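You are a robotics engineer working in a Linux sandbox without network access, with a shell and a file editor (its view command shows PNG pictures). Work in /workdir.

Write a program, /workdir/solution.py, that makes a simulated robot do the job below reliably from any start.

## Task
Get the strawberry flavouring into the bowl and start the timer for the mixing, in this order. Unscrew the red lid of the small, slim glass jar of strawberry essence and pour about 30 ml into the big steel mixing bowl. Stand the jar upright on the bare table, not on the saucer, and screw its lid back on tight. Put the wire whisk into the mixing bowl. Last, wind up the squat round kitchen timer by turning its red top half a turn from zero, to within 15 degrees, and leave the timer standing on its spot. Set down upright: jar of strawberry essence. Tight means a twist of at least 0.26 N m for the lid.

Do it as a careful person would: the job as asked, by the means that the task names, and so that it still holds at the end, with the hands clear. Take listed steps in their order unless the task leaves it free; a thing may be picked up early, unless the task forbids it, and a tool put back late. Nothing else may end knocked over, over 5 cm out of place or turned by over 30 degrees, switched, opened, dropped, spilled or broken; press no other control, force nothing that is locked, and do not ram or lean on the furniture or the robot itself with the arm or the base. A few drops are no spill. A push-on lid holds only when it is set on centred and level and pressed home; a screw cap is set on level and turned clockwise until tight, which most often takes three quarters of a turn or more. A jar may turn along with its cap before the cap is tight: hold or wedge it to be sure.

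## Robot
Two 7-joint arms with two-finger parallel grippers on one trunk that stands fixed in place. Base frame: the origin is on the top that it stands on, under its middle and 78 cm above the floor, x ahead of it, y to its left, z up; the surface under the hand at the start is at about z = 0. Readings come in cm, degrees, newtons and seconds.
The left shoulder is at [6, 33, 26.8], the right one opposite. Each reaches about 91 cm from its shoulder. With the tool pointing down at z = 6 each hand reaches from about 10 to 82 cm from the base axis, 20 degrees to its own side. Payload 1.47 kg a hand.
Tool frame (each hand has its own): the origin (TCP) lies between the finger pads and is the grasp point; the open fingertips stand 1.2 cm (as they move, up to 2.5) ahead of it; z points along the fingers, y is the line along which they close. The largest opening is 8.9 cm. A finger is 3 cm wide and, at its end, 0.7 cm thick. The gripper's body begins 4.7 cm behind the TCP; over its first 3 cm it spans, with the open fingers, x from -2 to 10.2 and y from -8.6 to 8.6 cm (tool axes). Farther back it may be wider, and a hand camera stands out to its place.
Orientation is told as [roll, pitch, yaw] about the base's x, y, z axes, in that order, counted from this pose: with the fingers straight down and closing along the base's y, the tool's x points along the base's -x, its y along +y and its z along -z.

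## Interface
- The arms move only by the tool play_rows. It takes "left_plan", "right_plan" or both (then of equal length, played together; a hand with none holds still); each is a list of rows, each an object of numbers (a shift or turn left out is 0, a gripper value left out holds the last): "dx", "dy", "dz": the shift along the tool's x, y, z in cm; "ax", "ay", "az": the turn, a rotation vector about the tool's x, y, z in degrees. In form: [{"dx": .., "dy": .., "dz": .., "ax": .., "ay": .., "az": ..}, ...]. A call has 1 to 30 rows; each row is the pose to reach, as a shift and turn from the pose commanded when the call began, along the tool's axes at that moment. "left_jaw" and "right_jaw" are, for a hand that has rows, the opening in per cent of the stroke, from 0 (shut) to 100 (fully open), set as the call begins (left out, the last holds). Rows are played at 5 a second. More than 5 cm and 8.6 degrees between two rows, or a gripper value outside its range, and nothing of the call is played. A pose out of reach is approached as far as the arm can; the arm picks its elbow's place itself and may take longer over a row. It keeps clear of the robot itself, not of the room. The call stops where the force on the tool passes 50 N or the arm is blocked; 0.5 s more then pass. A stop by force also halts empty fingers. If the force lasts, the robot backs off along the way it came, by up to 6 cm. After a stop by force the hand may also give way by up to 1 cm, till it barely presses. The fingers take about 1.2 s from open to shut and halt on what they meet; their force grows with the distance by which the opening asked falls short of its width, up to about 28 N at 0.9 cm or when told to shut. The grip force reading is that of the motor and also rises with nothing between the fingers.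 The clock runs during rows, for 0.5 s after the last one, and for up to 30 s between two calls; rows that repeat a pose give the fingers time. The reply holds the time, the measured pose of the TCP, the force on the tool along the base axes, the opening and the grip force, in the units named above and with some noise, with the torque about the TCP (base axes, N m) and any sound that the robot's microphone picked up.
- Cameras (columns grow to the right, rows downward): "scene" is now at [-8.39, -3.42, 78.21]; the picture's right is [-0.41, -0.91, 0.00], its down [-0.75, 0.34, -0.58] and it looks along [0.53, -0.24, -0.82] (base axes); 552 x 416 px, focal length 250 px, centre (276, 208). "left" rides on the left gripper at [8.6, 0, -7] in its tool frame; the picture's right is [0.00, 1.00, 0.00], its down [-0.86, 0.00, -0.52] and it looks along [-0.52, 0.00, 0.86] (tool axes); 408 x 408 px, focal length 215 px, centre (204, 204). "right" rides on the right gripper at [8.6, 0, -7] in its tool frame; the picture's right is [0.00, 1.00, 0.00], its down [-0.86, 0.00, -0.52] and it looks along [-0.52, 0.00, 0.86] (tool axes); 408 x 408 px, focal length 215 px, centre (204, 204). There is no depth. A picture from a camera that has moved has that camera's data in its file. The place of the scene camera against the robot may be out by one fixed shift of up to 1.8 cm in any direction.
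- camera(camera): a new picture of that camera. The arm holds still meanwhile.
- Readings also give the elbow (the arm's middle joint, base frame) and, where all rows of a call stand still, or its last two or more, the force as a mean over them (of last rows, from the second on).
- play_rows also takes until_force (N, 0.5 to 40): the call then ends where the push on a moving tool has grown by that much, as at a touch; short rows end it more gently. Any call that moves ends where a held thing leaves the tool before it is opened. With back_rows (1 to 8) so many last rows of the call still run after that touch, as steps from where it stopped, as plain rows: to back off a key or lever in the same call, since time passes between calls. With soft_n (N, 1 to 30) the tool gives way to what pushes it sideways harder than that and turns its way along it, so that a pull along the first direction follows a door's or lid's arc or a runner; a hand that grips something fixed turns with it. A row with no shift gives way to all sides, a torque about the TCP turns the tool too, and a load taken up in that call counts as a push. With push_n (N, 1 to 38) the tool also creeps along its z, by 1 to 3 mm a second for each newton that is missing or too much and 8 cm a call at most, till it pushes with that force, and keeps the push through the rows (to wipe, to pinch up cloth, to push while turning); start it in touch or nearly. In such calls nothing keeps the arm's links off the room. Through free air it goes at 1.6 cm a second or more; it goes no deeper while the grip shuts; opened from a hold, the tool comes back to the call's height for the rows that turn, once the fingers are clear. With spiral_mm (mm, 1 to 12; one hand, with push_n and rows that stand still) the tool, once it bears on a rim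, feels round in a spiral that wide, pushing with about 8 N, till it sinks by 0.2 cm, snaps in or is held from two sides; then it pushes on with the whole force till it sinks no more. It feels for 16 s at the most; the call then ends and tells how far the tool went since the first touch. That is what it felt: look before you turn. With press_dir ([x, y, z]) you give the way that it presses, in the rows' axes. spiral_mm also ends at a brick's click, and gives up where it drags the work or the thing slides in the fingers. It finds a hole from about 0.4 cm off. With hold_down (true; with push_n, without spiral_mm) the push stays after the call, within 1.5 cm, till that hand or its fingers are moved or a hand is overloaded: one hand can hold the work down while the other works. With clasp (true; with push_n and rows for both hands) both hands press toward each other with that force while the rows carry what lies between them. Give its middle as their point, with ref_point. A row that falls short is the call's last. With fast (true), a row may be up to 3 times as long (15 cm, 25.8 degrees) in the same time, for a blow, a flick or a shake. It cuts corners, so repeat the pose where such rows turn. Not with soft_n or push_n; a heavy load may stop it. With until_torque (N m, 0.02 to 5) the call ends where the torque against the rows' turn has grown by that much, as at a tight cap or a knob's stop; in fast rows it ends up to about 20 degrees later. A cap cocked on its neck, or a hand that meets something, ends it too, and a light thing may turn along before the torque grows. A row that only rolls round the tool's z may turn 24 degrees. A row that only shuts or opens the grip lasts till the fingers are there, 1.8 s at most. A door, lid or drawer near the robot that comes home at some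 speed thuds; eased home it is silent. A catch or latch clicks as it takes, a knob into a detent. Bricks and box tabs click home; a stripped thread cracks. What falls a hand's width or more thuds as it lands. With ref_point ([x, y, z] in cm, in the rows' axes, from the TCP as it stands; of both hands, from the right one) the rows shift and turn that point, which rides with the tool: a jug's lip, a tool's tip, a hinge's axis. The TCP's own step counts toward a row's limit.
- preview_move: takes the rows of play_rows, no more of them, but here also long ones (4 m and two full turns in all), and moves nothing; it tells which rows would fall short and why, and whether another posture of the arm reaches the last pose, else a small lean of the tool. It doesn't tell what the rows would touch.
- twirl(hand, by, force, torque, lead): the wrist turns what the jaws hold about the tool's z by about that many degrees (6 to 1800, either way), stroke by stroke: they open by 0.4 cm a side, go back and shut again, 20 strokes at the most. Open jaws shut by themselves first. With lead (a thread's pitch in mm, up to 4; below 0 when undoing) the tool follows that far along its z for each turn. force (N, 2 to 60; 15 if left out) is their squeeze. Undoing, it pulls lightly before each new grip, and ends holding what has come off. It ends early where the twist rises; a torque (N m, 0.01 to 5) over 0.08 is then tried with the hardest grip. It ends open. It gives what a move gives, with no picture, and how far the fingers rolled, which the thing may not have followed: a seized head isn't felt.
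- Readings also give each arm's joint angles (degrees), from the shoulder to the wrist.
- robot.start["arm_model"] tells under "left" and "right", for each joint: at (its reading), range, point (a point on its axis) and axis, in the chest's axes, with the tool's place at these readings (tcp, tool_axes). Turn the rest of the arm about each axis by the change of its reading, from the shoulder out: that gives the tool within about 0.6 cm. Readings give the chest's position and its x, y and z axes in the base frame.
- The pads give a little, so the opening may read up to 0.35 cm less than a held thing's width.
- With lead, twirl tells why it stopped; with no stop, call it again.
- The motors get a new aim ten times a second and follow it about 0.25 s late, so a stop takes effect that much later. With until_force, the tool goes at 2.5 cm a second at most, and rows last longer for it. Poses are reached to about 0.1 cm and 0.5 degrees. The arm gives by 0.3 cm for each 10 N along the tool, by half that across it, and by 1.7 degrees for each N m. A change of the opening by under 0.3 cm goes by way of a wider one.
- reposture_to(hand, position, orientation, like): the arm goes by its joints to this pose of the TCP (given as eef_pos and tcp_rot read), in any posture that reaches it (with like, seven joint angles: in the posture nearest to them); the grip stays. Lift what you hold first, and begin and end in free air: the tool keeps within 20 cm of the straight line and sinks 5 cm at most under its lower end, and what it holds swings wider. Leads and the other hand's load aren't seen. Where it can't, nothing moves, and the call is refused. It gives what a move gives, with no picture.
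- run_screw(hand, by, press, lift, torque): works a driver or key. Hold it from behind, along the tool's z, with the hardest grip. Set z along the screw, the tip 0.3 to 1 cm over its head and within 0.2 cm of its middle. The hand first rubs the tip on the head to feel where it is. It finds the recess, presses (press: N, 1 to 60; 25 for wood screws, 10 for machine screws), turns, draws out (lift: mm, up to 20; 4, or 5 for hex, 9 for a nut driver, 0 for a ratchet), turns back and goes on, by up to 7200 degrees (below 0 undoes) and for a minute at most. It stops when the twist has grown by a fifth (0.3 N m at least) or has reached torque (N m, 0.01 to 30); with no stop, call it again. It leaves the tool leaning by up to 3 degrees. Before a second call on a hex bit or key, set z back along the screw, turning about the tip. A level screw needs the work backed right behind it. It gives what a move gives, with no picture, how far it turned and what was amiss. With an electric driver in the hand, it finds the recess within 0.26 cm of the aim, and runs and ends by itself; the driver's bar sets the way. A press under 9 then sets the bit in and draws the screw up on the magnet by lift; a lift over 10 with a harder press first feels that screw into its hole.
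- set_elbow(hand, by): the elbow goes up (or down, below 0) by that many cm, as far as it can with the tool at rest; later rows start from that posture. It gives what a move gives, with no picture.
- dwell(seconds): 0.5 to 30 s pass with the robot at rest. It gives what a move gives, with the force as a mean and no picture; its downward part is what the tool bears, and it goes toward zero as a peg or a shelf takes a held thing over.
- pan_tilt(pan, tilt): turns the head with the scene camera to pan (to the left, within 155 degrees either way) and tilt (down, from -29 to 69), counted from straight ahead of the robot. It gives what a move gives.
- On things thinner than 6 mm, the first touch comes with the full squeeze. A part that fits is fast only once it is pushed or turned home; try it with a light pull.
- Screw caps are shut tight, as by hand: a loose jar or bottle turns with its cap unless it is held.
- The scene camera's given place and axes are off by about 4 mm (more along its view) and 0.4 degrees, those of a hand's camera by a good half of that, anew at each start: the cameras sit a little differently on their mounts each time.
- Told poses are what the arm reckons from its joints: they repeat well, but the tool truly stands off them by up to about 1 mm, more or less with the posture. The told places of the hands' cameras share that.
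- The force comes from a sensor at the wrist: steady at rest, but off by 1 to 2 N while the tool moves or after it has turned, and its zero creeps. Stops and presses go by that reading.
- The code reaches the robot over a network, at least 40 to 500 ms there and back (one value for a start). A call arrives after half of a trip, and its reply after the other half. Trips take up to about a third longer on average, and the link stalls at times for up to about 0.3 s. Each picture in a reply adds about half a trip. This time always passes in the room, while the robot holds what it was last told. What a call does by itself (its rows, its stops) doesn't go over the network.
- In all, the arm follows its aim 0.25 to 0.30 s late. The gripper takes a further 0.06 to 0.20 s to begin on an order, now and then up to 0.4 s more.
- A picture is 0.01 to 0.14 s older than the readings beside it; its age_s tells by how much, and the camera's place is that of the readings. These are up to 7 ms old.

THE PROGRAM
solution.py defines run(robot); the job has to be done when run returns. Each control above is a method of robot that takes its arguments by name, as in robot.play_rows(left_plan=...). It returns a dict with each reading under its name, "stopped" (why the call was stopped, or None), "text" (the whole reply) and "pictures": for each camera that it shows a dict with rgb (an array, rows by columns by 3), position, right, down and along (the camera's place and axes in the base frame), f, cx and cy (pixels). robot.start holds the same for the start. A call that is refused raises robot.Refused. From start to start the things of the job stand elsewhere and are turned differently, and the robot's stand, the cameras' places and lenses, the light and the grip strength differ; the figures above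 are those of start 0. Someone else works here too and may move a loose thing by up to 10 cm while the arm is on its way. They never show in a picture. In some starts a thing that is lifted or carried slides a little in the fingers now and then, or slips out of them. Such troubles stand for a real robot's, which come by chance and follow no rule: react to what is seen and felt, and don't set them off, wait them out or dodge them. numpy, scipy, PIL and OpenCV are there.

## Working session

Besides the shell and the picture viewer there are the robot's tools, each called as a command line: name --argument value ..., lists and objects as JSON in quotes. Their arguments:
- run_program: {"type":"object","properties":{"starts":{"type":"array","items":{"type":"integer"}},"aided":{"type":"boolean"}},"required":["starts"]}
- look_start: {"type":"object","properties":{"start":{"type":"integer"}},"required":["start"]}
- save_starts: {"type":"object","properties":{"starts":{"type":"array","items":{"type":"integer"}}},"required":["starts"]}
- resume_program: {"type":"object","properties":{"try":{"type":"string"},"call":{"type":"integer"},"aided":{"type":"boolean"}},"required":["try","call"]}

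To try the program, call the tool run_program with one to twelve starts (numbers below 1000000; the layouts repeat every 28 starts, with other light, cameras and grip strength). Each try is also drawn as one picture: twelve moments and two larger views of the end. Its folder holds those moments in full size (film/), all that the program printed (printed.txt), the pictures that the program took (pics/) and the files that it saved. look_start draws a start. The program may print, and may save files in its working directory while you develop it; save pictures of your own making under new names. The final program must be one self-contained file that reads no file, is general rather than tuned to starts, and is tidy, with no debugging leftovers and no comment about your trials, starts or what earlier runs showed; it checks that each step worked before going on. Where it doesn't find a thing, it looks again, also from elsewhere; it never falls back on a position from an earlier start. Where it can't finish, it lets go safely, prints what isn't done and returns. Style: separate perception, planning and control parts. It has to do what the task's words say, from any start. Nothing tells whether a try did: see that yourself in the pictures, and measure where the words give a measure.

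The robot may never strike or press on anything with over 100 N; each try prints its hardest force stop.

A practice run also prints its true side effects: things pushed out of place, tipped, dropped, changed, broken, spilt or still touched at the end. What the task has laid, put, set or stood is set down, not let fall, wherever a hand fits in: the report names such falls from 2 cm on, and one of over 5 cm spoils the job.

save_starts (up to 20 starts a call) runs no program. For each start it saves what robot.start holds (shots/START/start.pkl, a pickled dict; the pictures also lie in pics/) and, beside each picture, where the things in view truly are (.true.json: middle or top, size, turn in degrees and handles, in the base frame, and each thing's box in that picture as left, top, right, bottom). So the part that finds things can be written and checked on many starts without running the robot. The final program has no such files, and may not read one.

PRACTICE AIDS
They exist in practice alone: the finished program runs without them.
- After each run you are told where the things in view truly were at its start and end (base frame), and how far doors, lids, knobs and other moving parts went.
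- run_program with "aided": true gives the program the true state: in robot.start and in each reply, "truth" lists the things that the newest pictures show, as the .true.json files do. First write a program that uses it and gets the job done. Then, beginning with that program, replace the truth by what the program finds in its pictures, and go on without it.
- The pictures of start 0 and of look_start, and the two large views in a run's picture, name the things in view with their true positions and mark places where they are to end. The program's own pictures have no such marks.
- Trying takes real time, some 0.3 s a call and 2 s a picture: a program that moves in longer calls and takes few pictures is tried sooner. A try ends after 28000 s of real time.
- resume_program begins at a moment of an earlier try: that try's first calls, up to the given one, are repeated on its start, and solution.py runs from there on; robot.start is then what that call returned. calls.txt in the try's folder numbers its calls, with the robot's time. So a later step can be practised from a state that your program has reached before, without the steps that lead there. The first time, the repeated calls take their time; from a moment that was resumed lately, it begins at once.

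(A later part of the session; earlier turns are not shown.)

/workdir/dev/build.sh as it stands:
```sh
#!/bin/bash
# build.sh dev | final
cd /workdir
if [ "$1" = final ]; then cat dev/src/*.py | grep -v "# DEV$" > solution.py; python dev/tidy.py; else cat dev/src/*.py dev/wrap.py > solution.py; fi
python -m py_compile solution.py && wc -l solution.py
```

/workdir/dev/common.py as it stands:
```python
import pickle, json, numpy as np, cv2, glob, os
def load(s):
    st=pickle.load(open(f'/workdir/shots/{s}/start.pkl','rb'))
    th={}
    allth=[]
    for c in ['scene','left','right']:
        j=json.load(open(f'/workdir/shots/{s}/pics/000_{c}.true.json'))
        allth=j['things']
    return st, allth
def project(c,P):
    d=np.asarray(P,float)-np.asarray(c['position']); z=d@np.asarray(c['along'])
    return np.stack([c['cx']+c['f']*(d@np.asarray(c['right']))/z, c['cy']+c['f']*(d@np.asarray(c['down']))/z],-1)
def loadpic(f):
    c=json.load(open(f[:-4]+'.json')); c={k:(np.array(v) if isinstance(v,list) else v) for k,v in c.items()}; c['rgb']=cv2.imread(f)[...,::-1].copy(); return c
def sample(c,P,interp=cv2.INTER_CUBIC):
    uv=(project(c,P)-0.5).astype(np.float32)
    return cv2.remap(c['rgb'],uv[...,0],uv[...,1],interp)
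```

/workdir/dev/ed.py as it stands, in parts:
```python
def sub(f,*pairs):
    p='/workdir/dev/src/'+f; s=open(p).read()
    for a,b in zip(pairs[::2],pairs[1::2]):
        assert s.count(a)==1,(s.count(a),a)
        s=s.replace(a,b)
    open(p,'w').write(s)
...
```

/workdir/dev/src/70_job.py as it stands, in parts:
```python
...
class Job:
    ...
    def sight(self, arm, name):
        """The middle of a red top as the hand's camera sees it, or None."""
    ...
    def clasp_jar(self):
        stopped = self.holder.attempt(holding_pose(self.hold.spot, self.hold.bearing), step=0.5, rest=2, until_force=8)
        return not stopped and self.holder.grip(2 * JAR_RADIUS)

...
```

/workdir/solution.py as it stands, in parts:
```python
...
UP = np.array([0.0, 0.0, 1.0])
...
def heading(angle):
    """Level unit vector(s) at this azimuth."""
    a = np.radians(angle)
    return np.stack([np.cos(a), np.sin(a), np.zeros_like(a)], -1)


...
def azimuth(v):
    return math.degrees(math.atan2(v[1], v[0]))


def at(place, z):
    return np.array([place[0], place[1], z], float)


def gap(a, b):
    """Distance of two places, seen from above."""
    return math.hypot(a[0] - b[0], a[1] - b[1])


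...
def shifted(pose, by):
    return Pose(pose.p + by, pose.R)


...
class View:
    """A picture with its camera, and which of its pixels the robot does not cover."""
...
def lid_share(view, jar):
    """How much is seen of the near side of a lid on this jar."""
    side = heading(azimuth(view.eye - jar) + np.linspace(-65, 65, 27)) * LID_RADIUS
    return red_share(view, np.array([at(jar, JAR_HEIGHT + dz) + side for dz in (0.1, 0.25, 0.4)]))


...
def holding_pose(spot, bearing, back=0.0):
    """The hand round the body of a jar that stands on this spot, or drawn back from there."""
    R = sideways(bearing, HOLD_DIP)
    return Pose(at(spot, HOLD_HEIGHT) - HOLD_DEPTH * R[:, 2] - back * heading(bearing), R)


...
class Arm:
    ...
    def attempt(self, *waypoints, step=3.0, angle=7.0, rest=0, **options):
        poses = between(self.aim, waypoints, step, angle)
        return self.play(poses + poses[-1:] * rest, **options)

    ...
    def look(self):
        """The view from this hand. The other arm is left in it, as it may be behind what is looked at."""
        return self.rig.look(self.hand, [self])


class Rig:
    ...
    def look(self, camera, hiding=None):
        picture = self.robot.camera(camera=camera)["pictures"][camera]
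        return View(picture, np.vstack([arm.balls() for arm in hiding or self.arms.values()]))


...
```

```bash
cd /workdir; export OMP_NUM_THREADS=1; cat > dev/t180b.py <<'E'
import sys,glob,json; sys.path[:0]=['/workdir','/workdir/dev']
import solution as S, numpy as np
from common import loadpic
far=np.array([[0,0,-500,1.0]])
rows=[]
for d in sorted(glob.glob('/workdir/runs/02[6-9]_start*')+glob.glob('/workdir/runs/03[23]_start*')):
    prev=None
    for f in sorted(glob.glob(d+'/pics/*_left.json')):
        c=json.load(open(f)); z=c['position'][2]
        if prev is not None and 23<prev<25 and 15<z<16:
            v=S.View(loadpic(f[:-5]+'.png'),far)
            b=S.azimuth(v.axes[2]); P=S.holding_pose(np.zeros(3),b,S.HOLD_BACK); eye=P.p+P.R@np.array([8.6,0,-7])
            spot=S.at(v.eye-eye,10.4); side=S.heading(b+90); fw=S.heading(b)
            rows.append([S.lid_share(v,spot+o) for o in (0*side,side,-side,1.5*side,-1.5*side,2*side,1.5*fw,-1.5*fw,3*fw,-3*fw)])
            if rows[-1][0]<0.9: print(f,np.round(rows[-1],2))
        prev=z
rows=np.array(rows); np.set_printoptions(precision=2,suppress=True,linewidth=150)
print(len(rows)); print(np.percentile(rows,[0,5,50,95,100],axis=0))
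E
python dev/t180b.py
```

```text
/workdir/runs/026_start122/pics/050_left.json [0.84 0.62 0.67 0.53 0.59 0.43 0.72 0.58 0.15 0.28]
/workdir/runs/026_start125/pics/049_left.json [0.85 0.67 0.63 0.57 0.53 0.52 0.98 0.19 0.69 0.26]
/workdir/runs/026_start127/pics/048_left.json [0.89 0.63 0.7  0.56 0.63 0.44 0.93 0.64 0.65 0.32]
/workdir/runs/026_start128/pics/049_left.json [0.84 0.7  0.63 0.59 0.53 0.52 0.91 0.59 0.52 0.31]
/workdir/runs/026_start129/pics/048_left.json [0.81 0.67 0.59 0.63 0.52 0.54 0.88 0.56 0.57 0.19]
/workdir/runs/026_start130/pics/050_left.json [0.86 0.63 0.7  0.54 0.62 0.48 0.88 0.63 0.42 0.27]
/workdir/runs/026_start133/pics/047_left.json [0.78 0.63 0.62 0.56 0.53 0.48 0.77 0.52 0.22 0.28]
/workdir/runs/026_start137/pics/048_left.json [0.77 0.63 0.63 0.56 0.56 0.47 0.78 0.49 0.6  0.33]
/workdir/runs/026_start140/pics/049_left.json [0.89 0.65 0.67 0.54 0.59 0.48 0.89 0.63 0.48 0.28]
/workdir/runs/027_start138/pics/048_left.json [0.85 0.7  0.63 0.59 0.56 0.52 0.95 0.59 0.57 0.33]
/workdir/runs/027_start139/pics/050_left.json [0.89 0.65 0.67 0.57 0.59 0.47 0.89 0.63 0.47 0.25]
/workdir/runs/027_start141/pics/050_left.json [0.81 0.63 0.65 0.56 0.56 0.46 0.96 0.36 0.77 0.3 ]
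/workdir/runs/027_start145/pics/048_left.json [0.81 0.67 0.63 0.59 0.52 0.47 0.85 0.48 0.44 0.33]
/workdir/runs/028_start146/pics/048_left.json [0.81 0.67 0.59 0.59 0.52 0.52 0.91 0.27 0.8  0.35]
/workdir/runs/028_start149/pics/048_left.json [0.84 0.63 0.67 0.56 0.56 0.48 0.99 0.3  0.77 0.32]
/workdir/runs/028_start150/pics/050_left.json [0.83 0.7  0.59 0.59 0.52 0.52 0.94 0.25 0.79 0.3 ]
/workdir/runs/028_start154/pics/050_left.json [0.81 0.59 0.7  0.52 0.62 0.42 0.9  0.21 0.89 0.3 ]
/workdir/runs/028_start155/pics/050_left.json [0.77 0.65 0.58 0.58 0.46 0.49 0.59 0.6  0.04 0.21]
/workdir/runs/028_start156/pics/050_left.json [0.86 0.64 0.7  0.54 0.59 0.46 0.8  0.63 0.25 0.25]
/workdir/runs/028_start157/pics/048_left.json [0.84 0.63 0.67 0.56 0.58 0.48 0.8  0.57 0.33 0.25]
/workdir/runs/029_start150/pics/050_left.json [0.84 0.7  0.6  0.59 0.52 0.52 0.94 0.27 0.78 0.3 ]
/workdir/runs/029_start161/pics/050_left.json [0.8  0.7  0.59 0.62 0.52 0.56 0.85 0.38 0.72 0.3 ]
/workdir/runs/029_start162/pics/047_left.json [0.89 0.67 0.63 0.59 0.56 0.52 0.99 0.35 0.86 0.37]
/workdir/runs/029_start164/pics/048_left.json [0.81 0.63 0.67 0.52 0.56 0.44 0.95 0.21 0.69 0.27]
/workdir/runs/029_start165/pics/048_left.json [0.89 0.63 0.67 0.56 0.59 0.44 0.95 0.35 0.7  0.33]
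/workdir/runs/032_start164/pics/048_left.json [0.81 0.59 0.7  0.52 0.59 0.43 0.9  0.27 0.67 0.3 ]
/workdir/runs/032_start169/pics/048_left.json [0.85 0.63 0.69 0.52 0.63 0.42 0.94 0.58 0.84 0.32]
/workdir/runs/032_start170/pics/050_left.json [0.78 0.74 0.59 0.63 0.52 0.56 0.86 0.63 0.47 0.31]
/workdir/runs/032_start172/pics/048_left.json [0.84 0.63 0.67 0.56 0.56 0.46 0.81 0.53 0.36 0.31]
/workdir/runs/032_start175/pics/048_left.json [0.89 0.63 0.67 0.56 0.59 0.47 0.91 0.54 0.56 0.35]
/workdir/runs/032_start177/pics/048_left.json [0.85 0.74 0.63 0.63 0.56 0.56 0.93 0.62 0.73 0.35]
/workdir/runs/032_start179/pics/048_left.json [0.8  0.67 0.62 0.56 0.53 0.48 0.69 0.6  0.07 0.2 ]
/workdir/runs/033_start180/pics/086_left.json [0.81 0.7  0.59 0.59 0.52 0.52 0.9  0.37 0.67 0.32]
/workdir/runs/033_start181/pics/049_left.json [0.85 0.62 0.63 0.58 0.52 0.48 0.91 0.3  0.62 0.22]
/workdir/runs/033_start182/pics/050_left.json [0.78 0.73 0.59 0.63 0.52 0.56 0.91 0.49 0.62 0.32]
/workdir/runs/033_start183/pics/049_left.json [0.89 0.64 0.67 0.56 0.54 0.48 0.93 0.35 0.56 0.27]
/workdir/runs/033_start184/pics/049_left.json [0.78 0.59 0.74 0.48 0.67 0.41 0.84 0.62 0.63 0.32]
/workdir/runs/033_start185/pics/049_left.json [0.83 0.63 0.69 0.56 0.57 0.46 0.84 0.6  0.37 0.21]
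/workdir/runs/033_start186/pics/049_left.json [0.86 0.67 0.63 0.56 0.56 0.48 0.98 0.36 0.69 0.33]
/workdir/runs/033_start187/pics/048_left.json [0.89 0.7  0.63 0.59 0.56 0.52 0.96 0.53 0.62 0.35]
53
[[0.77 0.59 0.58 0.48 0.46 0.41 0.59 0.19 0.04 0.19]
 [0.78 0.61 0.59 0.52 0.52 0.43 0.75 0.23 0.19 0.21]
 [0.85 0.65 0.65 0.56 0.56 0.48 0.91 0.53 0.62 0.31]
 [0.93 0.71 0.7  0.63 0.62 0.56 0.99 0.63 0.85 0.36]
 [1.   0.74 0.74 0.68 0.67 0.72 1.   0.67 0.94 0.37]]
```

```bash
cd /workdir/dev; cp -r src src_033; grep -n "def hold_jar" -A 20 src/70_job.py; cat drop_whisk.py
```

```text
236:    def hold_jar(self):
237-        """Takes the shut jar by its body."""
238-        arm, (spot, bearing, posture) = self.holder, self.hold
239-        back = holding_pose(spot, bearing, HOLD_BACK)
240-        self.turner.park()
241-        arm.fly(shifted(back, HOVER_HEIGHT * UP), posture, JAR_OPENING)
242-        for height in (9.0, 0.0):
243-            stopped = arm.attempt(shifted(back, height * UP), rest=1, until_force=None if height else 8)
244-            seen = self.sight(arm, "jar")
245-            if stopped or seen is None or gap(seen, spot) > 1.2:
246-                break
247-        else:
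248-            if self.clasp_jar():
249-                return True
250-        release_jar(arm, self.hold)
251-        if seen is not None:
252-            self.table.put("jar", seen)
253-        return False
254-
255-    def clasp_jar(self):
256-        stopped = self.holder.attempt(holding_pose(self.hold.spot, self.hold.bearing), step=0.5, rest=2, until_force=8)

def run(robot):
    job = Job(_Spy(robot))
    job.survey()
    frac = [0.35, 0.5, 0.6, 0.7, 0.8, 0.9, 1.0][int(abs(robot.start["pictures"]["scene"]["rgb"].astype(int).sum())) % 7]
    move, state = Arm.move, []
    def faulty(self, *w, **k):
        if self.load and not state and k.get('rest') == 3 and k.get('angle') == 4:
            state.append(1)
            poses = between(self.aim, w, 2.0, 4)
            self.play(poses[:max(1, int(frac * len(poses)))])
            self.set_fingers(3.4); note('DROP', frac); print('DROP', frac)
            raise Slipped('test')
        return move(self, *w, **k)
    Arm.move = faulty
    try:
        job.place_whisk()
        pass
    except Trouble as t:
        print('Stopped', t); job.give_up()
    job.look_from(STATIONS[1])
```

```bash
cd /workdir/dev; python - <<'E'
from ed import *
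sub('70_job.py','''        for height in (9.0, 0.0):
            stopped = arm.attempt(shifted(back, height * UP), rest=1, until_force=None if height else 8)
            seen = self.sight(arm, "jar")
            if stopped or seen is None or gap(seen, spot) > 1.2:
                break
        else:
            if self.clasp_jar():
                return True
''','''        stopped = arm.attempt(shifted(back, 9 * UP), rest=1)
        seen = self.sight(arm, "jar")
        if not stopped and seen is not None and gap(seen, spot) < 1.2:
            stopped = arm.attempt(back, rest=1, until_force=8)
            if not stopped and lid_share(arm.look(), spot) > 0.6 and self.clasp_jar():
                return True
''')
E
cd ..; sed -n 236,252p dev/src/70_job.py; dev/build.sh dev; cat dev/drop_whisk.py >> solution.py; for s in 030 031; do for d in runs/${s}_start*; do echo $d $(cat $d/printed.txt | tr '\n' ' '); done; done
```

```text
    def hold_jar(self):
        """Takes the shut jar by its body."""
        arm, (spot, bearing, posture) = self.holder, self.hold
        back = holding_pose(spot, bearing, HOLD_BACK)
        self.turner.park()
        arm.fly(shifted(back, HOVER_HEIGHT * UP), posture, JAR_OPENING)
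        stopped = arm.attempt(shifted(back, 9 * UP), rest=1)
        seen = self.sight(arm, "jar")
        if not stopped and seen is not None and gap(seen, spot) < 1.2:
            stopped = arm.attempt(back, rest=1, until_force=8)
            if not stopped and lid_share(arm.look(), spot) > 0.6 and self.clasp_jar():
                return True
        release_jar(arm, self.hold)
        if seen is not None:
            self.table.put("jar", seen)
        return False

1903 solution.py
runs/030_start0 DROP 0.1 believes whisk at (array([43.24638424, -9.46698575, 14.15215704]), array([ 0.72266267, -0.42559016, -0.54463904]))
runs/030_start1 DROP 0.1 believes whisk at (array([42.32148341, -9.58424189, 14.15215704]), array([ 0.83857917, 0.01238139, -0.54463904]))
runs/030_start10 DROP 0.1 believes whisk at (array([ 47.40987551, -18.29148946, 14.15215704]), array([ 0.79231796, 0.27495559, -0.54463904]))
runs/030_start12 DROP 0.9 believes whisk at (array([ 41.95045057, -24.55232716, 14.15215704]), array([ 0.81647197, 0.19168161, -0.54463904]))
runs/030_start2 DROP 0.1 believes whisk at (array([ 44.65218639, -19.61143645, 14.15215704]), array([ 0.78947459, 0.28301624, -0.54463904]))
runs/030_start24 DROP 0.9 believes whisk at (array([ 51.43056839, -28.13817002, 14.15215704]), array([ 0.66324388, 0.51329901, -0.54463904]))
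runs/030_start3 DROP 0.6 believes whisk at (array([ 51.02645987, -15.84001457, 14.15215704]), array([ 0.82480438, -0.15187516, -0.54463904]))
runs/030_start4 DROP 0.9 believes whisk at (array([ 51.88134696, -16.75995289, 14.15215704]), array([ 0.82111586, -0.17069582, -0.54463904]))
runs/030_start5 DROP 0.9 believes whisk at (array([ 50.05542271, -24.88362166, 14.15215704]), array([ 0.62125252, 0.56339473, -0.54463904]))
runs/030_start7 DROP 0.6 believes whisk at (array([ 52.9139087 , -27.22710959, 14.15215704]), array([ 0.83236802, 0.10262456, -0.54463904]))
runs/030_start8 DROP 0.9 believes whisk at (array([ 44.98115167, -16.50167637, 14.15215704]), array([ 0.82784917, -0.13429101, -0.54463904]))
runs/030_start9 DROP 0.1 believes whisk at (array([ 41.52838169, -11.41085193, 14.15215704]), array([ 0.70371193, -0.45624318, -0.54463904]))
runs/031_start12 DROP 1.0
runs/031_start16 DROP 0.9
runs/031_start20 DROP 0.7 Stopped the whisk is not to be seen
runs/031_start21 DROP 0.5
runs/031_start24 DROP 0.5 Stopped the whisk is not to be seen
runs/031_start3 DROP 0.8
runs/031_start4 DROP 0.5
runs/031_start5 DROP 0.7
runs/031_start7 DROP 0.8
runs/031_start8 DROP 0.5
```

run_program --starts '[7,12,16,3]' --aided true

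```text
start 7: the program ran to its end; ended at 104 s after 54 calls; force stops 0; side effects: none; picture: runs/034_start7/film.png
truly, at the start (base frame, cm): jar of strawberry essence middle [30.0, -27.0, 5.6], turned -90.0 degrees; steel mixing bowl middle [65.5, -25.3, 6.3], turned -91.0 degrees; work table top [32.0, 20.0, 0.0], turned -90.0 degrees; whisk middle [55.0, 8.2, 2.7], turned 0.0 degrees; dial middle [9.6, -7.4, 4.8], turned to 0.0 degrees (shut 0.0, open 355.0); lid middle [70.5, 14.0, 26.8], turned -90.0 degrees; lid middle [30.0, -27.0, 10.1], turned -90.0 degrees; sunflower oil bottle middle [70.5, 14.0, 13.7], turned -90.0 degrees; dish of oil middle [67.0, 1.0, 2.3], turned -90.0 degrees; rose middle [39.8, -41.2, 4.0], turned -90.0 degrees; sieve middle [36.6, 21.5, 2.7], turned -146.0 degrees; saucer middle [30.0, -27.0, 1.0], turned -90.0 degrees; leafy cutting middle [39.9, -44.3, 4.3], turned -90.0 degrees; glass plate middle [41.2, 23.3, 1.1], turned -90.0 degrees
truly, at the end (base frame, cm): jar of strawberry essence middle [30.0, -27.0, 5.6], turned -90.0 degrees; steel mixing bowl middle [65.5, -25.3, 6.3], turned -92.0 degrees; work table top [32.0, 20.0, 0.0], turned -90.0 degrees; whisk middle [61.6, -23.9, 10.4], turned -2.0 degrees; dial middle [9.6, -7.4, 4.8], turned to 0.0 degrees (shut 0.0, open 355.0); sunflower oil bottle middle [70.5, 14.0, 13.7], turned -90.0 degrees; lid middle [71.5, 26.0, 9.5], turned -100.0 degrees; lid middle [30.0, -27.0, 10.1], turned -90.0 degrees; lid middle [69.0, 34.0, 9.5], turned -85.0 degrees; sieve middle [36.6, 21.5, 2.7], turned -146.0 degrees; glass plate middle [41.2, 23.3, 1.1], turned -90.0 degrees; salt jar middle [71.5, 26.0, 5.0], turned -100.0 degrees; dish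 of oil middle [67.0, 1.0, 2.3], turned -90.0 degrees; rose middle [39.8, -41.2, 4.0], turned -90.0 degrees; baking powder jar middle [69.0, 34.0, 5.0], turned -85.0 degrees; leafy cutting middle [39.9, -44.3, 4.3], turned -90.0 degrees
truly, parts that move: dial turns from 0 (shut) to 355 (open) degrees: 0 at the start, 0 to 0 on the way, 0 at the end
DROP 0.8

start 12: the program ran to its end; ended at 97 s after 47 calls; force stops 0; side effects: whisk was dropped, not set down; whisk was let fall 12 cm into its place; picture: runs/034_start12/film.png
truly, at the start (base frame, cm): jar of strawberry essence middle [30.0, -27.4, 5.6], turned -90.0 degrees; steel mixing bowl middle [54.1, -21.6, 6.3], turned -87.0 degrees; work table top [32.0, 20.0, 0.0], turned -90.0 degrees; whisk middle [55.0, 7.8, 2.7], turned 0.0 degrees; dial middle [24.3, -9.4, 4.8], turned to 0.0 degrees (shut 0.0, open 355.0); lid middle [30.0, -27.4, 10.1], turned -90.0 degrees; lid middle [70.5, 13.6, 26.8], turned -90.0 degrees; rose middle [39.8, -41.2, 4.0], turned -90.0 degrees; saucer middle [30.0, -27.4, 1.0], turned -90.0 degrees; leafy cutting middle [39.9, -44.3, 4.3], turned -90.0 degrees; kitchen timer middle [24.3, -9.4, 1.7], turned 53.0 degrees; small glass middle [40.0, -42.0, 2.3], turned -90.0 degrees
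truly, at the end (base frame, cm): jar of strawberry essence middle [30.0, -27.4, 5.6], turned -90.0 degrees; steel mixing bowl middle [54.4, -21.6, 6.3], turned -87.0 degrees; work table top [32.0, 20.0, 0.0], turned -90.0 degrees; whisk middle [49.1, -20.8, 9.9], turned -1.0 degrees; dial middle [24.3, -9.4, 4.8], turned to 0.0 degrees (shut 0.0, open 355.0); lid middle [70.5, 13.6, 26.8], turned -90.0 degrees; sunflower oil bottle middle [70.5, 13.6, 13.7], turned -90.0 degrees; lid middle [71.5, 25.6, 9.5], turned -100.0 degrees; lid middle [30.0, -27.4, 10.1], turned -90.0 degrees; lid middle [69.0, 33.6, 9.5], turned -85.0 degrees; sieve middle [36.6, 21.1, 2.7], turned -146.0 degrees; glass plate middle [41.2, 22.9, 1.1], turned -90.0 degrees; salt jar middle [71.5, 25.6, 5.0], turned -100.0 degrees; dish of oil middle [67.0, 0.6, 2.3], turned -90.0 degrees; rose middle [39.8, -41.2, 4.0], turned -90.0 degrees; baking powder jar middle [69.0, 33.6, 5.0], turned -85.0 degrees
truly, parts that move: dial turns from 0 (shut) to 355 (open) degrees: 0 at the start, 0 to 0 on the way, 0 at the end
DROP 0.9

start 16: the program ran to its end; ended at 147 s after 74 calls; force stops 0; side effects: none; picture: runs/034_start16/film.png
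truly, at the start (base frame, cm): jar of strawberry essence middle [30.0, -26.6, 5.6], turned -90.0 degrees; steel mixing bowl middle [54.0, -18.6, 6.3], turned -90.0 degrees; work table top [32.0, 20.0, 0.0], turned -90.0 degrees; whisk middle [55.0, 8.6, 2.7], turned 0.0 degrees; dial middle [35.4, -12.7, 4.8], turned to 0.0 degrees (shut 0.0, open 355.0); lid middle [70.5, 14.4, 26.8], turned -90.0 degrees; lid middle [30.0, -26.6, 10.1], turned -90.0 degrees; sunflower oil bottle middle [70.5, 14.4, 13.7], turned -90.0 degrees; kitchen timer middle [35.4, -12.7, 1.7], turned -177.0 degrees; sieve middle [36.6, 22.0, 2.7], turned -146.0 degrees; dish of oil middle [67.0, 1.4, 2.3], turned -90.0 degrees; glass plate middle [41.2, 23.8, 1.1], turned -90.0 degrees; rose middle [39.8, -41.2, 4.0], turned -90.0 degrees; saucer middle [30.0, -26.6, 1.0], turned -90.0 degrees; lid middle [71.5, 26.4, 9.5], turned -100.0 degrees; leafy cutting middle [39.9, -44.3, 4.3], turned -90.0 degrees
truly, at the end (base frame, cm): jar of strawberry essence middle [30.0, -26.6, 5.6], turned -90.0 degrees; steel mixing bowl middle [54.0, -18.6, 6.3], turned -90.0 degrees; work table top [32.0, 20.0, 0.0], turned -90.0 degrees; whisk middle [51.5, -13.7, 9.7], turned -69.0 degrees; dial middle [35.4, -12.7, 4.8], turned to 0.0 degrees (shut 0.0, open 355.0); lid middle [70.5, 14.4, 26.8], turned -90.0 degrees; sunflower oil bottle middle [70.5, 14.4, 13.7], turned -90.0 degrees; lid middle [71.5, 26.4, 9.5], turned -100.0 degrees; lid middle [30.0, -26.6, 10.1], turned -90.0 degrees; lid middle [69.0, 34.4, 9.5], turned -85.0 degrees; sieve middle [36.6, 22.0, 2.7], turned -146.0 degrees; glass plate middle [41.2, 23.8, 1.1], turned -90.0 degrees; salt jar middle [71.5, 26.4, 5.0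], turned -100.0 degrees; kitchen timer middle [35.4, -12.7, 1.7], turned -177.0 degrees; dish of oil middle [67.0, 1.4, 2.3], turned -90.0 degrees; rose middle [39.8, -41.2, 4.0], turned -90.0 degrees
truly, parts that move: dial turns from 0 (shut) to 355 (open) degrees: 0 at the start, 0 to 0 on the way, 0 at the end
DROP 0.35

start 3: the program ran to its end; ended at 150 s after 73 calls; force stops 0; side effects: none; picture: runs/034_start3/film.png
truly, at the start (base frame, cm): jar of strawberry essence middle [33.3, -18.0, 5.6], turned -90.0 degrees; steel mixing bowl middle [63.1, -18.3, 6.3], turned 1.0 degrees; work table top [32.0, 25.0, 0.0], turned -90.0 degrees; whisk middle [58.3, 17.2, 2.7], turned 0.0 degrees; dial middle [18.1, -3.9, 4.8], turned to 0.0 degrees (shut 0.0, open 355.0); lid middle [33.3, -18.0, 10.1], turned -90.0 degrees; saucer middle [33.3, -18.0, 1.0], turned -90.0 degrees; rose middle [39.8, -36.2, 4.0], turned -90.0 degrees; leafy cutting middle [39.9, -39.3, 4.3], turned -90.0 degrees; lid middle [73.8, 23.0, 26.8], turned -90.0 degrees; sieve middle [40.0, 30.6, 2.7], turned -146.0 degrees; small glass middle [40.0, -37.0, 2.3], turned -90.0 degrees; kitchen timer middle [18.1, -3.9, 1.7], turned -179.0 degrees; glass plate middle [44.6, 32.4, 1.1], turned -90.0 degrees
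truly, at the end (base frame, cm): jar of strawberry essence middle [33.3, -18.0, 5.6], turned -90.0 degrees; steel mixing bowl middle [63.2, -18.3, 6.3], turned 1.0 degrees; work table top [32.0, 25.0, 0.0], turned -90.0 degrees; whisk middle [58.1, -16.5, 9.9], turned -11.0 degrees; dial middle [18.1, -3.9, 4.8], turned to 0.0 degrees (shut 0.0, open 355.0); lid middle [73.8, 23.0, 26.8], turned -90.0 degrees; lid middle [33.3, -18.0, 10.1], turned -90.0 degrees; sunflower oil bottle middle [73.8, 23.0, 13.7], turned -90.0 degrees; rose middle [39.8, -36.2, 4.0], turned -90.0 degrees; dish of oil middle [70.3, 10.0, 2.3], turned -90.0 degrees; leafy cutting middle [39.9, -39.3, 4.3], turned -90.0 degrees; sieve middle [40.0, 30.6, 2.7], turned -146.0 degrees; lid middle [74.8, 35.0, 9.5], turned -100.0 degrees; glass plate middle [44.6, 32.4, 1.1], turned -90.0 degrees; saucer middle [33.3, -18.0, 1.0], turned -90.0 degrees; small glass middle [40.0, -37.0, 2.3], turned -90.0 degrees
truly, parts that move: dial turns from 0 (shut) to 355 (open) degrees: 0 at the start, 0 to 0 on the way, 0 at the end
DROP 0.35
```

```bash
cd /workdir; for s in 12 7; do echo == $s; sed -n '/DROP/,$p' runs/034_start$s/log.txt | cut -c1-190 | head -30; done
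```

```text
== 12
  . DROP 0.90
27 56.5 play {'right_jaw': 40.54} R [40.86,-20.81,23.96] [-0.1,15.0,-168.5] w3.56 g0.1 F[0.3,0.56,-0.01] M[-0.12,0.06,-0.04] q[42,-33,-20,148,-18,50,22]
    T lid [30.0, -27.4, 10.1] -90.0 0
    T lid [69.0, 33.6, 9.5] -85.0 0
28 58.7 play  R [39.05,-21.21,30.74] [0.0,15.1,-168.5] w3.56 g0.1 F[-0.3,0.4,0.2] M[-0.07,-0.02,-0.02] q[43,-40,-17,141,-17,64,22]
    T lid [30.0, -27.4, 10.1] -90.0 0
    T lid [69.0, 33.6, 9.5] -85.0 0
29 60.2 play {'right_jaw': 100.0} R [41.25,-24.6,27.92] [0.1,15.1,-167.1] w8.88 g0.1 F[0.21,0.07,-0.05] M[-0.04,0.04,-0.01] q[41,-38,-23,144,-19,58,16]
    T lid [30.0, -27.4, 10.1] -90.0 0
    T lid [69.0, 33.6, 9.5] -85.0 0
30 pic right
    T lid [30.0, -27.4, 10.1] -90.0 0
    T lid [69.0, 33.6, 9.5] -85.0 0
  . in bowl [ 39.94 -20.9   15.24] 0 0.34
31 63.0 play {'right_jaw': 59.68} R [43.69,-20.75,23.2] [-0.2,-22.2,179.9] w5.28 g0.1 F[-0.7,0.2,-0.3] M[-0.04,-0.08,-0.01] q[46,4,-33,110,8,88,12]
    T lid [30.0, -27.4, 10.1] -90.0 0
32 67.2 play {'until_force': 4} R [40.71,-20.8,15.99] [-0.2,-22.2,179.9] w5.28 g0.0 F[0.0,0.2,0.1] M[-0.02,0.01,0.02] q[46,3,-31,124,8,75,12]
33 68.9 play {'right_jaw': 0.0} R [40.68,-20.78,16.0] [-0.2,-22.2,180.0] w2.04 g27.7 F[0.11,0.46,-0.09] M[-0.04,0.03,0.04] q[46,3,-31,124,8,75,12]
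    T whisk [49.1, -20.9, 9.9] -1.0 38
34 71.7 play  R [40.67,-20.81,22.02] [-0.2,-22.2,179.9] w2.04 g27.7 F[0.33,0.18,-0.72] M[0.01,0.08,0.0] q[46,-2,-30,118,5,84,14]
    T whisk [49.0, -20.9, 15.9] -1.0 38
35 78.5 play {'until_force': 2.0} R [40.68,-20.79,16.05] [-0.2,-22.3,179.9] w2.04 g27.5 F[-0.5,0.0,-0.7] M[-0.02,-0.02,0.0] q[45,3,-30,124,8,75,12]
    T whisk [49.1, -20.9, 9.9] -1.0 38
36 79.7 play {'until_force': 2.0} R [40.68,-20.78,16.03] [-0.2,-22.2,180.0] w2.04 g28.1 F[-0.4,0.0,0.2] M[0.0,-0.01,0.01] q[45,3,-30,124,8,75,12]
    STOP stopped in row 2 (right hand): the force on the tool changed by as much as was asked; the commanded pose now lies on the row's line, as far along as t
    T whisk [49.1, -20.8, 9.9] -1.0 38
37 81.1 play {'right_jaw': 40.54} R [40.68,-20.78,16.03] [-0.2,-22.2,180.0] w3.64 g0.1 F[-0.15,0.01,-0.06] M[0.0,-0.01,0.01] q[45,3,-30,124,8,75,12]
38 83.2 play  R [43.38,-20.86,22.5] [-0.2,-22.2,179.9] w3.64 g0.0 F[0.0,-0.3,-0.2] M[0.05,0.01,-0.02] q[44,4,-30,112,7,86,12]
39 85.6 play {'right_jaw': 100.0} R [41.38,-24.65,27.96] [0.2,15.0,-166.7] w8.83 g0.2 F[0.72,0.22,-0.34] M[-0.04,0.07,0.0] q[41,-38,-22,143,-18,58,15]
    T lid [69.0, 33.6, 9.5] -85.0 0
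== 7
  . DROP 0.80
34 66.9 play {'right_jaw': 40.54} R [46.9,-19.13,24.01] [0.2,24.7,-174.5] w3.56 g0.0 F[-0.01,0.04,0.13] M[-0.02,0.03,-0.01] q[49,-25,-27,145,-31,38,38]
    T whisk [61.6, -23.8, 10.4] 0.0 59
    T lid [30.0, -27.0, 10.1] -90.0 0
    T lid [69.0, 34.0, 9.5] -85.0 0
35 68.9 play  R [43.98,-19.4,30.44] [0.2,24.8,-174.5] w3.56 g0.0 F[0.1,0.0,-0.1] M[0.0,0.0,0.0] q[50,-35,-22,141,-29,52,38]
    T lid [30.0, -27.0, 10.1] -90.0 0
    T lid [69.0, 34.0, 9.5] -85.0 0
36 70.7 play {'right_jaw': 100.0} R [52.5,-27.24,28.01] [0.2,24.8,-172.8] w8.88 g0.1 F[0.53,0.01,-0.03] M[0.0,0.01,0.0] q[52,-25,-41,135,-27,42,20]
    T lid [30.0, -27.0, 10.1] -90.0 0
    T lid [69.0, 34.0, 9.5] -85.0 0
37 pic right
    T lid [30.0, -27.0, 10.1] -90.0 0
    T lid [69.0, 34.0, 9.5] -85.0 0
  . in bowl [ 51.95 -22.65  15.13] 354 0.39
38 73.2 play {'right_jaw': 59.68} R [54.08,-22.83,23.9] [0.1,-12.9,174.0] w5.28 g0.1 F[-0.4,0.0,-0.2] M[0.0,-0.05,-0.01] q[52,20,-49,96,17,85,5]
    T lid [30.0, -27.0, 10.1] -90.0 0
    T lid [69.0, 34.0, 9.5] -85.0 0
39 77.2 play {'until_force': 4} R [52.41,-22.62,16.35] [0.1,-12.9,174.0] w5.28 g0.1 F[-0.2,0.1,0.1] M[-0.01,-0.04,0.01] q[54,21,-49,108,19,73,4]
    T lid [30.0, -27.0, 10.1] -90.0 0
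    T lid [69.0, 34.0, 9.5] -85.0 0
40 78.9 play {'right_jaw': 0.0} R [52.41,-22.61,16.36] [0.0,-12.8,174.1] w2.08 g27.9 F[-0.12,0.07,0.12] M[0.02,-0.02,0.03] q[54,21,-49,108,19,72,4]
    T whisk [61.6, -23.8, 10.4] -2.0 57
    T lid [30.0, -27.0, 10.1] -90.0 0
    T lid [69.0, 34.0, 9.5] -85.0 0
41 81.5 play  R [52.38,-22.61,22.29] [0.1,-12.9,174.0] w2.08 g28.1 F[-0.08,-0.08,-0.67] M[0.02,0.03,-0.01] q[55,16,-50,102,15,81,7]
    T whisk [61.6, -23.8, 16.4] -2.0 57
    T lid [30.0, -27.0, 10.1] -90.0 0
    T lid [69.0, 34.0, 9.5] -85.0 0
42 88.1 play {'until_force': 2.0} R [52.38,-22.65,16.36] [0.1,-13.0,174.0] w2.08 g28.0 F[-0.2,0.0,-0.7] M[0.0,0.01,0.0] q[55,21,-49,108,19,73,4]
```

```bash
cd /workdir; dev/build.sh final; grep -n "DEV\|note(\|_Spy\|truth" solution.py
```

```text
1825 solution.py
```

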